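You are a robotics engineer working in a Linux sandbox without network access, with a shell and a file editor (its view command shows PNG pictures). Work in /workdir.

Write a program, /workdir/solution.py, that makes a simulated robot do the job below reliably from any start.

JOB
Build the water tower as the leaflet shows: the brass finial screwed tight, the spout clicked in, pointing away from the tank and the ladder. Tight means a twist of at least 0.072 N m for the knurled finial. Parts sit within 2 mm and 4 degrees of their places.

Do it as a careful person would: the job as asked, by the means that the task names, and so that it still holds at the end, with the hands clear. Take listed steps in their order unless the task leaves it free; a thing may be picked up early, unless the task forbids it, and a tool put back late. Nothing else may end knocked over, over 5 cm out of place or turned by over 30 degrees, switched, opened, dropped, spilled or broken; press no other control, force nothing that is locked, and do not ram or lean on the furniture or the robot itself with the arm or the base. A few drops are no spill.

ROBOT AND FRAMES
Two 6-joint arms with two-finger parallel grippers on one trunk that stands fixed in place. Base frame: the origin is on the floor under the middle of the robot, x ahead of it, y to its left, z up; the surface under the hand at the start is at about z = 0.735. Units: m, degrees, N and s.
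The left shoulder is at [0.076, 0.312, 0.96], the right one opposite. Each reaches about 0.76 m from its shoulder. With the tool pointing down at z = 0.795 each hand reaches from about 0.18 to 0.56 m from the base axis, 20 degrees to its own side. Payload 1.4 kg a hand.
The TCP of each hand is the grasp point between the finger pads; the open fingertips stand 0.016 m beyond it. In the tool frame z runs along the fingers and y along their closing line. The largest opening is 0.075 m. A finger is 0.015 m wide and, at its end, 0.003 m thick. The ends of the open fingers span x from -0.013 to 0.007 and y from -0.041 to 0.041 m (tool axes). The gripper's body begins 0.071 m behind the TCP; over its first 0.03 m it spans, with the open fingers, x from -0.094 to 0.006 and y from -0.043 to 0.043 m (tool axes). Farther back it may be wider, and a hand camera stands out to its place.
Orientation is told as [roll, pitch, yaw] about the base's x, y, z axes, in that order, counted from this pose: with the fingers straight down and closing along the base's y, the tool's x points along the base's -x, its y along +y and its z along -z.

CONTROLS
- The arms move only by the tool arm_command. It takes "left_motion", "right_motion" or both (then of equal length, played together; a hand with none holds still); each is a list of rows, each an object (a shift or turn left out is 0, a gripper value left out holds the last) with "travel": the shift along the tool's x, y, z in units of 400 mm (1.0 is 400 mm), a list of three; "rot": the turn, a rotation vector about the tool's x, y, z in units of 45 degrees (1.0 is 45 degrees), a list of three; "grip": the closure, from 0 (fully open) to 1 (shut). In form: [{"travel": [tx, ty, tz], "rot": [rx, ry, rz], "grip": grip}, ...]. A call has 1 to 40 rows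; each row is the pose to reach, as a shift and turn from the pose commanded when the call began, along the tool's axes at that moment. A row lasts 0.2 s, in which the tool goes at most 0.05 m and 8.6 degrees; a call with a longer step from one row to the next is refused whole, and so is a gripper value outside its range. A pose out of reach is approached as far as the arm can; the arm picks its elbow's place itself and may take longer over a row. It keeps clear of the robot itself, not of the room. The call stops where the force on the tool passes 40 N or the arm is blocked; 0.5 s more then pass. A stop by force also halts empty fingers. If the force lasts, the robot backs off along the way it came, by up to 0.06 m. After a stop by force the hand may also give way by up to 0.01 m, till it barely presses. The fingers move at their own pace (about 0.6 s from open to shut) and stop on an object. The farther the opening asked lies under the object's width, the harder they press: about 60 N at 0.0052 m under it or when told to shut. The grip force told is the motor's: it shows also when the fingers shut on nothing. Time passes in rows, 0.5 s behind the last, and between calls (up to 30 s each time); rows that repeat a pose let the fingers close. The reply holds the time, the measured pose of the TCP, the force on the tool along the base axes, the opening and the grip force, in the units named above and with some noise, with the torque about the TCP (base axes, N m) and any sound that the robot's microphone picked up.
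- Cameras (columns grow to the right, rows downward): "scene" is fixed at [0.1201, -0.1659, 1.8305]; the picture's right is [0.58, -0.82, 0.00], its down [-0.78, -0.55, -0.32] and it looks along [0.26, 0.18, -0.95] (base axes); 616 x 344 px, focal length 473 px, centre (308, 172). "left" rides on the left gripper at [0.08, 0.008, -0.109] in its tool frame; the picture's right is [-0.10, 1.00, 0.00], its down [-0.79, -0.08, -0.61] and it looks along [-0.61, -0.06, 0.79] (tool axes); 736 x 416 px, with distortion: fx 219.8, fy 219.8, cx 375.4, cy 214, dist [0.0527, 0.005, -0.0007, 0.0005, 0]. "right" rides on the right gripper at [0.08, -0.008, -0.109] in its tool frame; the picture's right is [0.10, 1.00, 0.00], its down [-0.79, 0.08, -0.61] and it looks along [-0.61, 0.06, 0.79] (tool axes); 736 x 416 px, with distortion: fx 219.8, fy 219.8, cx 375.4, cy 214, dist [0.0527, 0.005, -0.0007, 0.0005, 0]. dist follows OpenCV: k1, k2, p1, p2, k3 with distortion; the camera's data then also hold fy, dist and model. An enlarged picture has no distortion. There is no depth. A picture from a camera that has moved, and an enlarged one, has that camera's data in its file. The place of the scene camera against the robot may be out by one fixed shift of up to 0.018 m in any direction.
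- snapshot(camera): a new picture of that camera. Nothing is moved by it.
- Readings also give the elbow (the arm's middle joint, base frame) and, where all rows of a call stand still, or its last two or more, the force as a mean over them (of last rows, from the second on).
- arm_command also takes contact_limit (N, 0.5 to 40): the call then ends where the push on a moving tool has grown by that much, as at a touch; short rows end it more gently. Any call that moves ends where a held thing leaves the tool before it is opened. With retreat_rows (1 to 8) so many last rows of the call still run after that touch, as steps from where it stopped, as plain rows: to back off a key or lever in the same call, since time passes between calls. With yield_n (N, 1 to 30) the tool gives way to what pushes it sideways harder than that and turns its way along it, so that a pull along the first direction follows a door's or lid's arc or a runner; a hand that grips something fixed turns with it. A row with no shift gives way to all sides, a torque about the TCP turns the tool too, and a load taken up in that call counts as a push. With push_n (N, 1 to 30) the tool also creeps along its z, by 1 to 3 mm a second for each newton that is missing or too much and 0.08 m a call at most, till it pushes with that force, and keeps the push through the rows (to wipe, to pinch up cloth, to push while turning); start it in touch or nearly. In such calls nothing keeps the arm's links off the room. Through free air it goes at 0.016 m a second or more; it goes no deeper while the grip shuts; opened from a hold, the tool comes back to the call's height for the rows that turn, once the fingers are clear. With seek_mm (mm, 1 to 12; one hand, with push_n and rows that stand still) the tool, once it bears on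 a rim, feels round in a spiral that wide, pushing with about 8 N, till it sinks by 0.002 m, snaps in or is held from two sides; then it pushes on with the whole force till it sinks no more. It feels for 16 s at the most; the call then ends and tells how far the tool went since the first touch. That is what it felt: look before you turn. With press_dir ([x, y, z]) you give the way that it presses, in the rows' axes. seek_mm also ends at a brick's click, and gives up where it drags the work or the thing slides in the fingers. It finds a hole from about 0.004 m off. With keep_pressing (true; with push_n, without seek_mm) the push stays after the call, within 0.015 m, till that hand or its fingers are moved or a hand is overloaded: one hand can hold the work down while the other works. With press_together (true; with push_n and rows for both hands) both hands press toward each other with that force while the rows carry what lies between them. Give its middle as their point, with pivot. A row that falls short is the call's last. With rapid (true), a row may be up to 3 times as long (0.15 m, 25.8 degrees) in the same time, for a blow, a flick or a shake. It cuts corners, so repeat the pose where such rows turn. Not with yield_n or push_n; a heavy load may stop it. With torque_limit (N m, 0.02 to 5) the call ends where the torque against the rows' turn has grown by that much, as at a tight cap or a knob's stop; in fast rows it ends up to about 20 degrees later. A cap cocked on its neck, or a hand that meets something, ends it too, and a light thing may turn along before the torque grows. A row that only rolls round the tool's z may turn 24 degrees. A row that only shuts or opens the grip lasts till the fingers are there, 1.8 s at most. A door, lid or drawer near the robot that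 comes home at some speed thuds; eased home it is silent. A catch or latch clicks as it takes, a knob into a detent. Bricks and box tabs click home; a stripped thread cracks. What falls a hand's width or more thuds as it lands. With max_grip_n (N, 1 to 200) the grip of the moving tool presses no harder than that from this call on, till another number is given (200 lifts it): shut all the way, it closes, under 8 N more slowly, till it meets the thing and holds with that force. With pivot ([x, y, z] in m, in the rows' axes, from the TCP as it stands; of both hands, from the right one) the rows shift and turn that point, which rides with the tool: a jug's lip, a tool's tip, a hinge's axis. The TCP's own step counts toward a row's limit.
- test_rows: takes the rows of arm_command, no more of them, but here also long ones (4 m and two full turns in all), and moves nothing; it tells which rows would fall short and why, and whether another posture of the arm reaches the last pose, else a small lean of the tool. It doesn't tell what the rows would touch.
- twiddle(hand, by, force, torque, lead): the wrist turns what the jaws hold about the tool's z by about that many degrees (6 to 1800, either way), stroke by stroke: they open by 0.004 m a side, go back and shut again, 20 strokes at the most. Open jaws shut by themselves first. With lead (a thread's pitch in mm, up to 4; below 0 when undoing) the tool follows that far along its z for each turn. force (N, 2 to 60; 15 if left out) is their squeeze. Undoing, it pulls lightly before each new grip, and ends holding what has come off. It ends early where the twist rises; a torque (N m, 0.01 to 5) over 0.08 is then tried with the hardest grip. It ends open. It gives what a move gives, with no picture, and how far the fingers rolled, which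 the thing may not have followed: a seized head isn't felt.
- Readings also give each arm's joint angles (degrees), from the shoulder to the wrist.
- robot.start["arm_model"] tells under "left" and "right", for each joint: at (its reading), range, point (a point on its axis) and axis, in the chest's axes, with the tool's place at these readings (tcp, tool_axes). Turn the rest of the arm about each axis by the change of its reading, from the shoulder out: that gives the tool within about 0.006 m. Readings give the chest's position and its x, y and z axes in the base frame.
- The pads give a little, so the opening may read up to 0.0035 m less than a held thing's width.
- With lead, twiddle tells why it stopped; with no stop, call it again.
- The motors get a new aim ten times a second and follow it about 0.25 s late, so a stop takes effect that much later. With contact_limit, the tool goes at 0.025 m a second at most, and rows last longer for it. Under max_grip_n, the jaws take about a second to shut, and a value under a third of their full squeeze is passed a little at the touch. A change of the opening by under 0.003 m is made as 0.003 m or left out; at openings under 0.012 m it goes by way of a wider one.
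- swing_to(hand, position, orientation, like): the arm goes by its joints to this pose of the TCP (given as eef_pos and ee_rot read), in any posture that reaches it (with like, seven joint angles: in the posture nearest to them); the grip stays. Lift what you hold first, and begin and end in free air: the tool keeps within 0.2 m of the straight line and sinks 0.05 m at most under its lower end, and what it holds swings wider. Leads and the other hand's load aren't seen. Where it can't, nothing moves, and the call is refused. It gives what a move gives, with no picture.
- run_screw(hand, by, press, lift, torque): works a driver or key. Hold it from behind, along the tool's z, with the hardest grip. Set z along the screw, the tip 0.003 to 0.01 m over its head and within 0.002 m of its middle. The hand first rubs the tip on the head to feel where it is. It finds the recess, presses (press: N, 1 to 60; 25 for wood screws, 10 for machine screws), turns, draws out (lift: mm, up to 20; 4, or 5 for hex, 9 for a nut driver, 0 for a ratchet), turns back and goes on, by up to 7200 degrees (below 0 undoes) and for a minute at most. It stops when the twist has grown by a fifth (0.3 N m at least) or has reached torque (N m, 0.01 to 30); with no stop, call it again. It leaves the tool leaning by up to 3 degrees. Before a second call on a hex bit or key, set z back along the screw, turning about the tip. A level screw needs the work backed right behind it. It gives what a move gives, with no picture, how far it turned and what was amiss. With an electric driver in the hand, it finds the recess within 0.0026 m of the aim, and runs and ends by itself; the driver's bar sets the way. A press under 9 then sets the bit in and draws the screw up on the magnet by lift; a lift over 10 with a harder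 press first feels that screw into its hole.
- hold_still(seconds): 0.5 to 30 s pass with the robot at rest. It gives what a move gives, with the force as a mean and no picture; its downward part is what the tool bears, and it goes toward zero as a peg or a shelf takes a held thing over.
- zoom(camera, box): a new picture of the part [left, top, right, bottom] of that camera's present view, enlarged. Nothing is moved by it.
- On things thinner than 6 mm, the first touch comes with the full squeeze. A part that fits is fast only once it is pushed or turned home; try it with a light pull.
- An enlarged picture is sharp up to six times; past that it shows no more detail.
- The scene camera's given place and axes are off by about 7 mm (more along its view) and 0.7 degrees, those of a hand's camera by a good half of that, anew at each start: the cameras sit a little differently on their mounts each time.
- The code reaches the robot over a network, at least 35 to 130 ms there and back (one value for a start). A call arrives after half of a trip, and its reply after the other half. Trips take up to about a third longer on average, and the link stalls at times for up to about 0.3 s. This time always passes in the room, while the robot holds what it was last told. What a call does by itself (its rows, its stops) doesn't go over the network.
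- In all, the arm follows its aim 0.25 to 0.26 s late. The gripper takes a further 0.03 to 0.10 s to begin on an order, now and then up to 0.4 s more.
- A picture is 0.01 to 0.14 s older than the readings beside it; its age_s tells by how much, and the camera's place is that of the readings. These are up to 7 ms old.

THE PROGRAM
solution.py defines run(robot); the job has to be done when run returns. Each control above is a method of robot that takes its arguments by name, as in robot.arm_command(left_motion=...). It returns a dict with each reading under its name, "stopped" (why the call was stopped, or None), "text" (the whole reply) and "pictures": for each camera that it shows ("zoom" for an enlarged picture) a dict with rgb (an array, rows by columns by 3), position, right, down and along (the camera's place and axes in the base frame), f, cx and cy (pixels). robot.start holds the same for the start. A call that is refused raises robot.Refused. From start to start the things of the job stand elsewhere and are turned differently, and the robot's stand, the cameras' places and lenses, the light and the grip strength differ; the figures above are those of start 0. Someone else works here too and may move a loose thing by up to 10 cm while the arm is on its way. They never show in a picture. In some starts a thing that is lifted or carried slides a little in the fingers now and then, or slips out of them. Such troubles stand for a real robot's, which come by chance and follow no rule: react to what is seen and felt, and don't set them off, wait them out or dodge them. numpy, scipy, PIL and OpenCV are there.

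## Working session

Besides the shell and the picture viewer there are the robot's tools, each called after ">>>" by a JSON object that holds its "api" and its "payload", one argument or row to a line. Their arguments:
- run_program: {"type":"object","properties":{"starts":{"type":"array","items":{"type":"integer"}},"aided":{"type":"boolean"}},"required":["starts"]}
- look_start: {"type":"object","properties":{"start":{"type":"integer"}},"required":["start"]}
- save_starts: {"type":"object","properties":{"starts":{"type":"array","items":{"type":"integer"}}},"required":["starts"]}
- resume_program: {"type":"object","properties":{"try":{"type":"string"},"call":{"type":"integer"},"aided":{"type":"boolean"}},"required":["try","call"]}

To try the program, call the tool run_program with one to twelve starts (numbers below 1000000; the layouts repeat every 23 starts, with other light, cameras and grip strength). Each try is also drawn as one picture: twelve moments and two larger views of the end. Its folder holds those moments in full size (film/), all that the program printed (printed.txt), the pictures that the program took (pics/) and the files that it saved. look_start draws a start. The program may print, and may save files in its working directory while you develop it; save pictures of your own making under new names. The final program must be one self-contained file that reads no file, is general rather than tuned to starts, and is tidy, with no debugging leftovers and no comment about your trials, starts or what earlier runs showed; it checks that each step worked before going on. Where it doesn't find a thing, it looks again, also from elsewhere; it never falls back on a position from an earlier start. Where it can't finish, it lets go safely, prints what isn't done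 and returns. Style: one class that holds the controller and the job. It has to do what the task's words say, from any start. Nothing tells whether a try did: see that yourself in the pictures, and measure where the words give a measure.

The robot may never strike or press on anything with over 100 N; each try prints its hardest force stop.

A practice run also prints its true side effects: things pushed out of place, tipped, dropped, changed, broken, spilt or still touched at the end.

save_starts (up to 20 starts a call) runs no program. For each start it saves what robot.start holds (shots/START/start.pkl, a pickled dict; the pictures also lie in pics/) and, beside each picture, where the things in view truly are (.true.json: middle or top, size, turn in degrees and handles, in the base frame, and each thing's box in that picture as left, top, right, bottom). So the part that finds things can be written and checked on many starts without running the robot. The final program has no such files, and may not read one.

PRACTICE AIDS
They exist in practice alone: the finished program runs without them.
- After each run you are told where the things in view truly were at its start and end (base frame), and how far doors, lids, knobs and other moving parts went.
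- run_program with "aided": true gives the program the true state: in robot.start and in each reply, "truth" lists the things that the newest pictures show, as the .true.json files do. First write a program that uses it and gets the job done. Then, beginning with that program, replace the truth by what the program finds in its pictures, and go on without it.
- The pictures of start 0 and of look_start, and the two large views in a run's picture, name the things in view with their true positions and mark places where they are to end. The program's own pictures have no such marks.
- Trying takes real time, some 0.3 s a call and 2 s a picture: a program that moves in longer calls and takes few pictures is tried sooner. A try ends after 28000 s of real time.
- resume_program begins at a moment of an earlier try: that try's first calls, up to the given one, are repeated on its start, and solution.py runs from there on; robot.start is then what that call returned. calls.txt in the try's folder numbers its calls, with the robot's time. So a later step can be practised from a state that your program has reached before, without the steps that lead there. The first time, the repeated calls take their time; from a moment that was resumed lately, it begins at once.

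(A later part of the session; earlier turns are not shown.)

```bash
cd /workdir && ls && wc -l src/*.py && cat src/00_head.py src/a_geom.py src/b_shape.py src/c_vision.py
```

```text
__pycache__
build.py
cal0.pkl
cal1.pkl
debug.py
dev.py
exp1.py
eyes0.pkl
lib0.py
mont.py
offline.py
pics
resume.pkl
runs
shots
solution.py
src
src_bak1
start0
t1.py
t10.py
t11.py
t12.py
t13.py
t14.py
t15.py
t16.py
t17.py
t2.py
t3.py
t4.py
t5.py
t6.py
t7.py
t8.py
t9.py
view
   10 src/00_head.py
   93 src/a_geom.py
  150 src/b_shape.py
  175 src/c_vision.py
  126 src/d_arm.py
   62 src/e_models.py
  208 src/f_plan.py
  137 src/g_find.py
  236 src/h1_motion.py
  128 src/h2_look.py
   82 src/h3_plan.py
  200 src/h4_handle.py
 1607 total
"""Builds the water tower kit with two arms, steering every step by fitting part models to camera pictures."""

import itertools
from types import SimpleNamespace

import cv2
import numpy as np
from scipy.linalg import block_diag
from scipy.spatial import ConvexHull
from scipy.spatial.transform import Rotation
# ---------------------------------------------------------------- rigid motions

MM = 0.001
DEG = np.pi / 180
EX, EY, EZ = np.eye(3)
DOWN = np.diag([-1.0, 1.0, -1.0])


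def rot(vector):
    """Rotation matrix of a rotation vector."""
    return cv2.Rodrigues(np.asarray(vector, float).reshape(3))[0]


def rotvec(matrix):
    """Rotation vector of a rotation matrix."""
    return Rotation.from_matrix(matrix).as_rotvec()


def pose(rotation=None, position=(0, 0, 0)):
    out = np.eye(4)
    if rotation is not None:
        out[:3, :3] = rotation
    out[:3, 3] = position
    return out


def shift(x=0.0, y=0.0, z=0.0):
    return pose(None, (x, y, z))


def spin(axis, degrees):
    return pose(rot(np.asarray(axis) * degrees * DEG))


def inv(frame):
    return pose(frame[:3, :3].T, -frame[:3, :3].T @ frame[:3, 3])


def carry(frame, points):
    return np.asarray(points) @ frame[:3, :3].T + frame[:3, 3]


def unit(vector):
    return vector / np.maximum(np.linalg.norm(vector, axis=-1, keepdims=True), 1e-12)


def square_up(matrix):
    u, _, v = np.linalg.svd(matrix)
    return u @ v


def nudge(frame, step):
    """The frame shifted by step[:3] and turned about its origin by step[3:], along its parent's axes."""
    return pose(rot(step[3:]) @ frame[:3, :3], frame[:3, 3] + step[:3])


def gap(frame, target):
    """The step that nudges the frame onto the target."""
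    return np.r_[target[:3, 3] - frame[:3, 3], rotvec(target[:3, :3] @ frame[:3, :3].T)]


def skew(v):
    return np.array([[0, -v[2], v[1]], [v[2], 0, -v[0]], [-v[1], v[0], 0]])


def spread(mm, degrees, axes=None):
    """Covariance of a step with these standard deviations, along the given axes."""
    cov = np.diag(np.r_[np.ones(3) * mm * MM, np.ones(3) * degrees * DEG] ** 2)
    return cov if axes is None else turn_cov(cov, axes)


def turn_cov(cov, rotation):
    both = np.kron(np.eye(2), rotation)
    return both @ cov @ both.T


def lever(arm):
    """Maps a step of a frame to the step of a point fixed to it at this distance."""
    out = np.eye(6)
    out[:3, 3:] = -skew(arm)
    return out


def wrap(degrees, period=360.0):
    return (degrees + period / 2) % period - period / 2


def heading(vector):
    return np.arctan2(vector[1], vector[0]) / DEG


def angle(a, b):
    return np.arccos(np.clip(unit(a) @ unit(b), -1, 1)) / DEG
# ---------------------------------------------------------------- shapes
# A piece is a convex solid (with optional convex pockets) and its edges. Sizes are given in millimetres.

def piece(planes, corners, edges, paint, pockets=()):
    corners = np.asarray(corners, float)
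    middle = (corners.min(0) + corners.max(0)) / 2
    return SimpleNamespace(planes=np.asarray(planes, float), corners=corners, edges=edges, paint=paint,
                           pockets=list(pockets), middle=middle,
                           radius=np.linalg.norm(corners - middle, axis=1).max())


def hull(points, paint, drawn=True):
    """Convex hull of the points. An edge is (start, end, one face's normal, the other's, is a crease)."""
    points = np.asarray(points, float) * MM
    solid = ConvexHull(points)
    edges = []
    for i, others in enumerate(solid.neighbors if drawn else []):
        for j in others[others > i]:
            one, other = solid.equations[i, :3], solid.equations[j, :3]
            if one @ other < 0.99999:
                a, b = np.intersect1d(solid.simplices[i], solid.simplices[j])
                edges.append((points[a], points[b], one, other, one @ other < 0.8))
    return piece(np.unique(solid.equations.round(8), axis=0), points[solid.vertices], edges, paint)


def block(x, y, z, paint, pockets=(), drawn=True):
    """A box over these ranges (a single number is a width about zero), with pockets sunk into its top."""
    spans = [(-s / 2, s / 2) if np.isscalar(s) else s for s in (x, y, z)]
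    out = hull(list(itertools.product(*spans)), paint, drawn)
    top = spans[2][1]
    for px, py, wx, wy, floor in pockets:
        ranges = (px - wx / 2, px + wx / 2), (py - wy / 2, py + wy / 2)
        out.pockets.append(block(*ranges, (floor - 0.3, top + 1), paint, drawn=False).planes)
        for a, b, one, other, _ in block(*ranges, (floor, top), paint).edges:
            if max(one[2], other[2]) > 0.5:
                out.edges.append((a, b, EZ, EZ, True))
            elif min(one[2], other[2]) < -0.5 and floor > spans[2][0] - 0.01:
                wall = -(one if abs(one[2]) < 0.5 else other)
                out.edges.append((a, b, wall, wall, True))
    return out


def turned(profile, paint, sides=32, frame=None):
    """Pieces of a body of revolution about z; the profile lists (radius, height) from the foot up."""
    profile = np.array([(0, profile[0][1]), *profile, (0, profile[-1][1])], float)
    turns = np.arange(sides + 1) * 2 * np.pi / sides
    rays = np.c_[np.cos(turns), np.sin(turns), 0 * turns] * 2 / (1 + np.cos(np.pi / sides))
    slopes = unit(np.diff(profile, axis=0)[:, ::-1] * (1, -1))
    faces = [unit(rays[:-1] + rays[1:]) * s[0] + EZ * s[1] for s in slopes]
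    rings = [rays * r + EZ * z for r, z in profile]
    pieces, edges = [], []
    for k in range(1, len(profile) - 1):
        crease = slopes[k - 1] @ slopes[k] < 0.8
        edges += [(rings[k][i] * MM, rings[k][i + 1] * MM, faces[k - 1][i], faces[k][i], crease) for i in range(sides)]
        if profile[k + 1, 1] != profile[k, 1]:
            edges += [(rings[k][i] * MM, rings[k + 1][i] * MM, faces[k][i - 1], faces[k][i], False) for i in range(sides)]
            pieces.append(hull(np.vstack([rings[k], rings[k + 1]]), paint, drawn=False))
    pieces[0].edges = edges
    return pieces if frame is None else [moved(p, frame) for p in pieces]


def tube(start, end, radius, paint):
    axis = np.subtract(end, start).astype(float)
    across = unit(np.cross(axis, EY if abs(unit(axis)[1]) < 0.9 else EX))
    frame = pose(np.c_[across, np.cross(unit(axis), across), unit(axis)], np.multiply(start, MM))
    return turned([(radius, 0), (radius, np.linalg.norm(axis))], paint, 16, frame)


def moved(part, frame):
    def planes(p):
        normals = p[:, :3] @ frame[:3, :3].T
        return np.c_[normals, p[:, 3] - normals @ frame[:3, 3]]
    edges = [(carry(frame, a), carry(frame, b), frame[:3, :3] @ m, frame[:3, :3] @ n, crease)
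             for a, b, m, n, crease in part.edges]
    return piece(planes(part.planes), carry(frame, part.corners), edges, part.paint, map(planes, part.pockets))


def ring(radius, height, sides=16):
    """Edges of a circle drawn on an upward face."""
    turns = np.arange(sides + 1) * 2 * np.pi / sides
    points = np.c_[radius * np.cos(turns), radius * np.sin(turns), height + 0 * turns] * MM
    return [(a, b, EZ, EZ, True) for a, b in zip(points, points[1:])]


def shape(pieces, marks=(), spacing=1.0):
    """A thing's pieces together with points spaced along all its edges."""
    rows, paints = [], []
    for edges, paint in [(p.edges, p.paint) for p in pieces] + [(marks, "any")]:
        for a, b, one, other, crease in edges:
            length = np.linalg.norm(b - a)
            count = max(1, min(int(length / (spacing * MM)), 90))
            along = (np.arange(count)[:, None] + 0.5) / count
            rest = np.r_[unit(b - a), one, other, crease, length / count]
            rows.append(np.c_[a + along * (b - a), np.tile(rest, (count, 1))])
            paints += [paint] * count
    rows = np.vstack(rows)
    corners = np.vstack([p.corners for p in pieces])
    return SimpleNamespace(pieces=pieces, points=rows[:, :3], tangents=rows[:, 3:6], one=rows[:, 6:9],
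                           other=rows[:, 9:12], crease=rows[:, 12] > 0, lengths=rows[:, 13],
                           paints=np.array(paints), corners=corners, middle=(corners.min(0) + corners.max(0)) / 2)


def skin(body):
    """Points spread over a shape's edges and flat tops, for clearance checks."""
    points = [body.corners, body.points]
    for part in body.pieces:
        low, high = part.corners.min(0), part.corners.max(0)
        grid = np.mgrid[low[0]:high[0]:5 * MM, low[1]:high[1]:5 * MM].reshape(2, -1).T
        for height in (low[2], high[2]):
            layer = np.c_[grid, np.full(len(grid), height)]
            points.append(layer[depth_outside(part.planes, layer) < 1e-6])
    points = np.vstack(points)
    return points[np.unique(np.floor(points / (3 * MM)), axis=0, return_index=True)[1]]


def depth_outside(planes, points):
    """A lower bound on the distance of points from a convex solid; negative inside."""
    return (points @ planes[:, :3].T + planes[:, 3]).max(-1)


def span_inside(planes, eye, rays, shrink=0.0):
    """The stretch of each ray (0 at the eye, 1 at its end) that lies inside a convex solid."""
    start = planes[:, :3] @ eye + planes[:, 3] + shrink
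    rate = rays @ planes[:, :3].T
    rate[np.abs(rate) < 1e-12] = 1e-12
    hits = -start / rate
    return np.where(rate < 0, hits, 0).max(1), np.minimum(np.where(rate > 0, hits, 1).min(1), 1)


def hidden(points, eye, things):
    """Which points are hidden from the eye by the things, each a (shape, pose, margin)."""
    out = np.zeros(len(points), bool)
    for body, frame, margin in things:
        back = inv(frame)
        origin = carry(back, eye)
        rays = carry(back, points) - origin
        squares = (rays ** 2).sum(1)
        for part in body.pieces:
            toward = part.middle - origin
            reach = np.clip(rays @ toward / squares, 0, 1)
            near = toward @ toward - 2 * reach * (rays @ toward) + reach ** 2 * squares
            near = np.flatnonzero(~out & (near < (part.radius + margin) ** 2))
            if len(near):
                enter, leave = span_inside(part.planes, origin, rays[near], 0.06 * MM - margin)
                blocked = enter < leave
                for pocket in part.pockets:
                    first, last = span_inside(pocket, origin, rays[near], -0.1 * MM - margin)
                    blocked &= ~((first <= enter) & (last >= leave))
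                out[near[blocked]] = True
    return out
# ---------------------------------------------------------------- pictures

SWELLING = 0.5


def lens(picture):
    """A picture with its optics; 'eye' is the camera's pose as the robot reads it."""
    dist = picture.get("dist")
    axes = square_up(np.c_[picture["right"], picture["down"], picture["along"]])
    return SimpleNamespace(image=cv2.GaussianBlur(picture["rgb"].astype(np.float32), (0, 0), 0.6),
                           size=np.array(picture["rgb"].shape[1::-1]), eye=pose(axes, picture["position"]),
                           f=np.array([picture["f"], picture.get("fy", picture["f"])]),
                           centre=np.array([picture["cx"], picture["cy"]]) - 0.5,
                           dist=np.zeros(5) if dist is None else np.array(dist, float))


def project(view, points):
    """Pixels of points given in the camera's frame."""
    flat = points[..., :2] / np.maximum(points[..., 2:], 1e-4)
    if view.dist.any():
        k1, k2, p1, p2, k3 = view.dist
        x, y = flat[..., 0], flat[..., 1]
        r2 = x * x + y * y
        gain = 1 + r2 * (k1 + r2 * (k2 + r2 * k3))
        flat = np.stack([x * gain + 2 * p1 * x * y + p2 * (r2 + 2 * x * x),
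                         y * gain + p1 * (r2 + 2 * y * y) + 2 * p2 * x * y], -1)
    return flat * view.f + view.centre


def sight(view, pixels):
    """Directions of pixels in the camera's frame."""
    pixels = np.atleast_2d(pixels).astype(float)
    rays = np.c_[(pixels - view.centre) / view.f, np.ones(len(pixels))]
    for _ in range(25 if view.dist.any() else 0):
        rays[:, :2] += 0.6 * (pixels - project(view, rays)) / view.f
    return rays


def in_picture(view, pixels, border=0):
    return ((pixels >= border) & (pixels <= view.size - 1 - border)).all(-1)


def sample(image, pixels):
    grid = pixels.astype(np.float32)
    return cv2.remap(image, grid[..., 0], grid[..., 1], cv2.INTER_LINEAR, borderMode=cv2.BORDER_REPLICATE)


def outline(view, eye, things, blockers, limit=500, spacing=3.0):
    """Visible edge points of the things, each a (shape, pose), seen by a camera at 'eye'."""
    back = inv(eye)
    found = []
    for body, frame in things:
        toward = carry(inv(frame), eye[:3, 3]) - body.points
        toward = unit(toward)
        one, other = (toward * body.one).sum(1), (toward * body.other).sum(1)
        rim = (one > 0) != (other > 0)
        keep = np.flatnonzero(rim | (body.crease & (np.minimum(one, other) > 0.05)))
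        points = carry(frame, body.points[keep])
        local = carry(back, points)
        pixels = project(view, local)
        ahead = project(view, local + 1e-5 * body.tangents[keep] @ (back @ frame)[:3, :3].T) - pixels
        behind = np.where((one > other)[keep, None], body.other[keep], body.one[keep]) @ (back @ frame)[:3, :3].T
        normals = unit(ahead[:, ::-1] * (1, -1))
        normals *= np.where(((project(view, local + 1e-5 * behind) - pixels) * normals).sum(1) < 0, -1, 1)[:, None]
        length = np.linalg.norm(ahead, axis=1) * body.lengths[keep] / 1e-5
        seen = (local[:, 2] > 0.02) & in_picture(view, pixels, 3)
        found.append([a[seen] for a in (points, pixels, normals, length, rim[keep], body.paints[keep])])
    columns = [np.concatenate(c) for c in zip(*found)]
    for step, hide in ((max(spacing, columns[3].sum() / limit / 2.5), True), (None, False)):
        step = step or max(spacing, columns[3].sum() / limit)
        count = np.floor(np.cumsum(np.minimum(columns[3], step)) / step + 1e-6)
        columns[3] = np.maximum(columns[3], step)
        columns = [c[np.diff(count, prepend=0) > 0] for c in columns]
        if hide:
            seen = ~hidden(columns[0], eye[:3, 3], [(b, f, 0.0) for b, f in things] + list(blockers))
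            columns = [c[seen] for c in columns]
    return SimpleNamespace(points=columns[0], pixels=columns[1], normals=columns[2], rim=columns[4], paints=columns[5])


def edge_rates(view, eye, edges, centre):
    """How far each edge point moves along its normal, in pixels, per step about 'centre' and per pixel of swelling."""
    local = carry(inv(eye), edges.points)
    grad = np.stack([((project(view, local + 1e-6 * axis) - edges.pixels) * edges.normals).sum(1) / 1e-6
                     for axis in eye[:3, :3]], 1)
    return np.c_[grad, np.cross(edges.points - centre, grad), edges.rim]


def edge_candidates(view, edges, reach):
    """Offsets and strengths of the picture's edges along each point's normal."""
    offsets = np.arange(-reach - 4, reach + 5, dtype=float)
    line = edges.pixels[:, None] + offsets[None, :, None] * edges.normals[:, None]
    side = 1.5 * (edges.normals[:, ::-1] * (1, -1))[:, None]
    left, middle, right = (sample(view.image, line + k * side) for k in (-1, 0, 1))
    colours = (left + middle + right) / 3
    across = np.linalg.norm(colours[:, 2:] - colours[:, :-2], axis=2) / 2
    along = np.linalg.norm(left - right, axis=2)[:, 1:-1] / 3
    level = 0.012 * colours[:, 1:-1].sum(2) + 2.0
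    before, here, after = across[:, 2:-4], across[:, 3:-3], across[:, 4:-2]
    strength = here ** 2 / (here ** 2 + level[:, 3:-3] ** 2 + 9 * along[:, 3:-3] ** 2)
    strength *= (here > before) & (here >= after) & in_picture(view, line[:, 4:-4], 1)
    where = offsets[4:-4] + np.clip((after - before) / np.maximum(2 * (2 * here - before - after), 1e-6), -0.5, 0.5)
    best = np.argsort(-strength, axis=1)[:, :min(12, strength.shape[1])]
    return np.take_along_axis(where, best, 1), np.take_along_axis(strength, best, 1)


def settle(rates, where, strength, prior, start, widths):
    """Refines a step so that the points fall on picture edges; prior is (information, mean)."""
    step = start
    for width in widths:
        miss = where - (rates @ step)[:, None]
        likely = strength * np.exp(-0.5 * (miss / width) ** 2)
        share = likely / (likely.sum(1, keepdims=True) + 0.15)
        weight = share.sum(1) / max(width, 0.7) ** 2
        aim = (share * where).sum(1) / np.maximum(share.sum(1), 1e-9)
        info = rates.T @ (rates * weight[:, None])
        step = np.linalg.solve(info + prior[0], rates.T @ (weight * aim) + prior[0] @ prior[1])
    hit = (strength * np.exp(-0.5 * ((where - (rates @ step)[:, None]) / widths[-1]) ** 2)).max(1)
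    off = step - prior[1]
    return step, info, hit, np.log(hit + 0.15).sum() - 0.5 * off @ prior[0] @ off


def search(rates, where, strength, prior, reach, rng):
    """The best step found from many random starts under the prior."""
    grid = np.arange(-reach, reach + 1)
    width = max(1.5, reach / 12)
    table = np.log(0.15 + (strength[..., None] * np.exp(-0.5 * ((where[..., None] - grid) / width) ** 2)).max(1))
    rows = np.arange(len(rates))
    root = np.linalg.cholesky(np.linalg.inv(prior[0]))

    def scores(steps):
        index = np.clip(np.rint(steps @ rates.T).astype(int) + reach, 0, 2 * reach)
        off = steps - prior[1]
        return table[rows, index].sum(1) - 0.5 * ((off @ prior[0]) * off).sum(1)

    steps = prior[1] + rng.standard_normal((1500, 7)) * rng.uniform(0.2, 1.3, (1500, 1)) @ root.T
    for scale in (0.3, 0.12):
        steps = steps[np.argsort(-scores(steps))[:24]]
        steps = np.vstack([steps, np.repeat(steps, 40, 0) + scale * rng.standard_normal((960, 7)) @ root.T])
    steps = np.vstack([steps[np.argsort(-scores(steps))[:48:4]], prior[1]])
    widths = np.geomspace(1.5 * width, 1.0, 7)
    return max((settle(rates, where, strength, prior, s, widths) for s in steps), key=lambda r: r[3])[0]


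def fit(views, things, centre, cov, blockers=(), limit=450, widest=60):
    """Finds the common step of the things about 'centre' that lays their edges on those in the pictures.

    views: (picture, camera pose) pairs; cov: covariance of the step beforehand. Outlines may look a little swollen
    or shrunk, which is fitted too. Gives the motion (a pose), the information that the pictures add, the share of
    edge points matched and their number.
    """
    rng = np.random.default_rng(0)
    frame = home = pose(None, centre)
    known = block_diag(np.linalg.inv(cov), SWELLING ** -2)
    for stage in range(4):
        placed = [(body, frame @ inv(home) @ at) for body, at in things]
        seen = [(view, eye, outline(view, eye, placed, blockers, limit)) for view, eye in views]
        seen = [s for s in seen if len(s[2].points) >= 4]
        if not seen:
            return SimpleNamespace(motion=np.eye(4), info=np.zeros((6, 6)), share=0.0, count=0, cov=cov,
                                   step=np.zeros(6), score=0.0)
        rates = np.vstack([edge_rates(view, eye, edges, frame[:3, 3]) for view, eye, edges in seen])
        scatter = np.sqrt(((rates[:, :6] @ cov) * rates[:, :6]).sum(1).max())
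        reach = max(6, int(min(2.5 * scatter, widest)) // 3 ** stage)
        where, strength = map(np.vstack, zip(*(edge_candidates(view, edges, reach) for view, _, edges in seen)))
        prior = known, np.r_[gap(frame, home), 0]
        if stage == 0:
            step = search(rates, where, strength, prior, reach, rng)
        else:
            step, info, hit, _ = settle(rates, where, strength, prior, np.zeros(7),
                                        (3, 2.2, 1.6, 1.2, 1, 1) if stage == 1 else (1.3, 1, 0.8, 0.8, 0.8))
        frame = nudge(frame, step[:6])
    info *= min(1.0, 60 / max(hit.sum(), 1))
    info = info[:6, :6] - np.outer(info[6, :6], info[6, :6]) / (info[6, 6] + known[6, 6])
    return SimpleNamespace(motion=frame @ inv(home), info=info, share=float((hit > 0.25).mean()), count=len(hit),
                           cov=np.linalg.inv(info + known[:6, :6]), step=gap(home, frame), score=float(hit.mean()))
```

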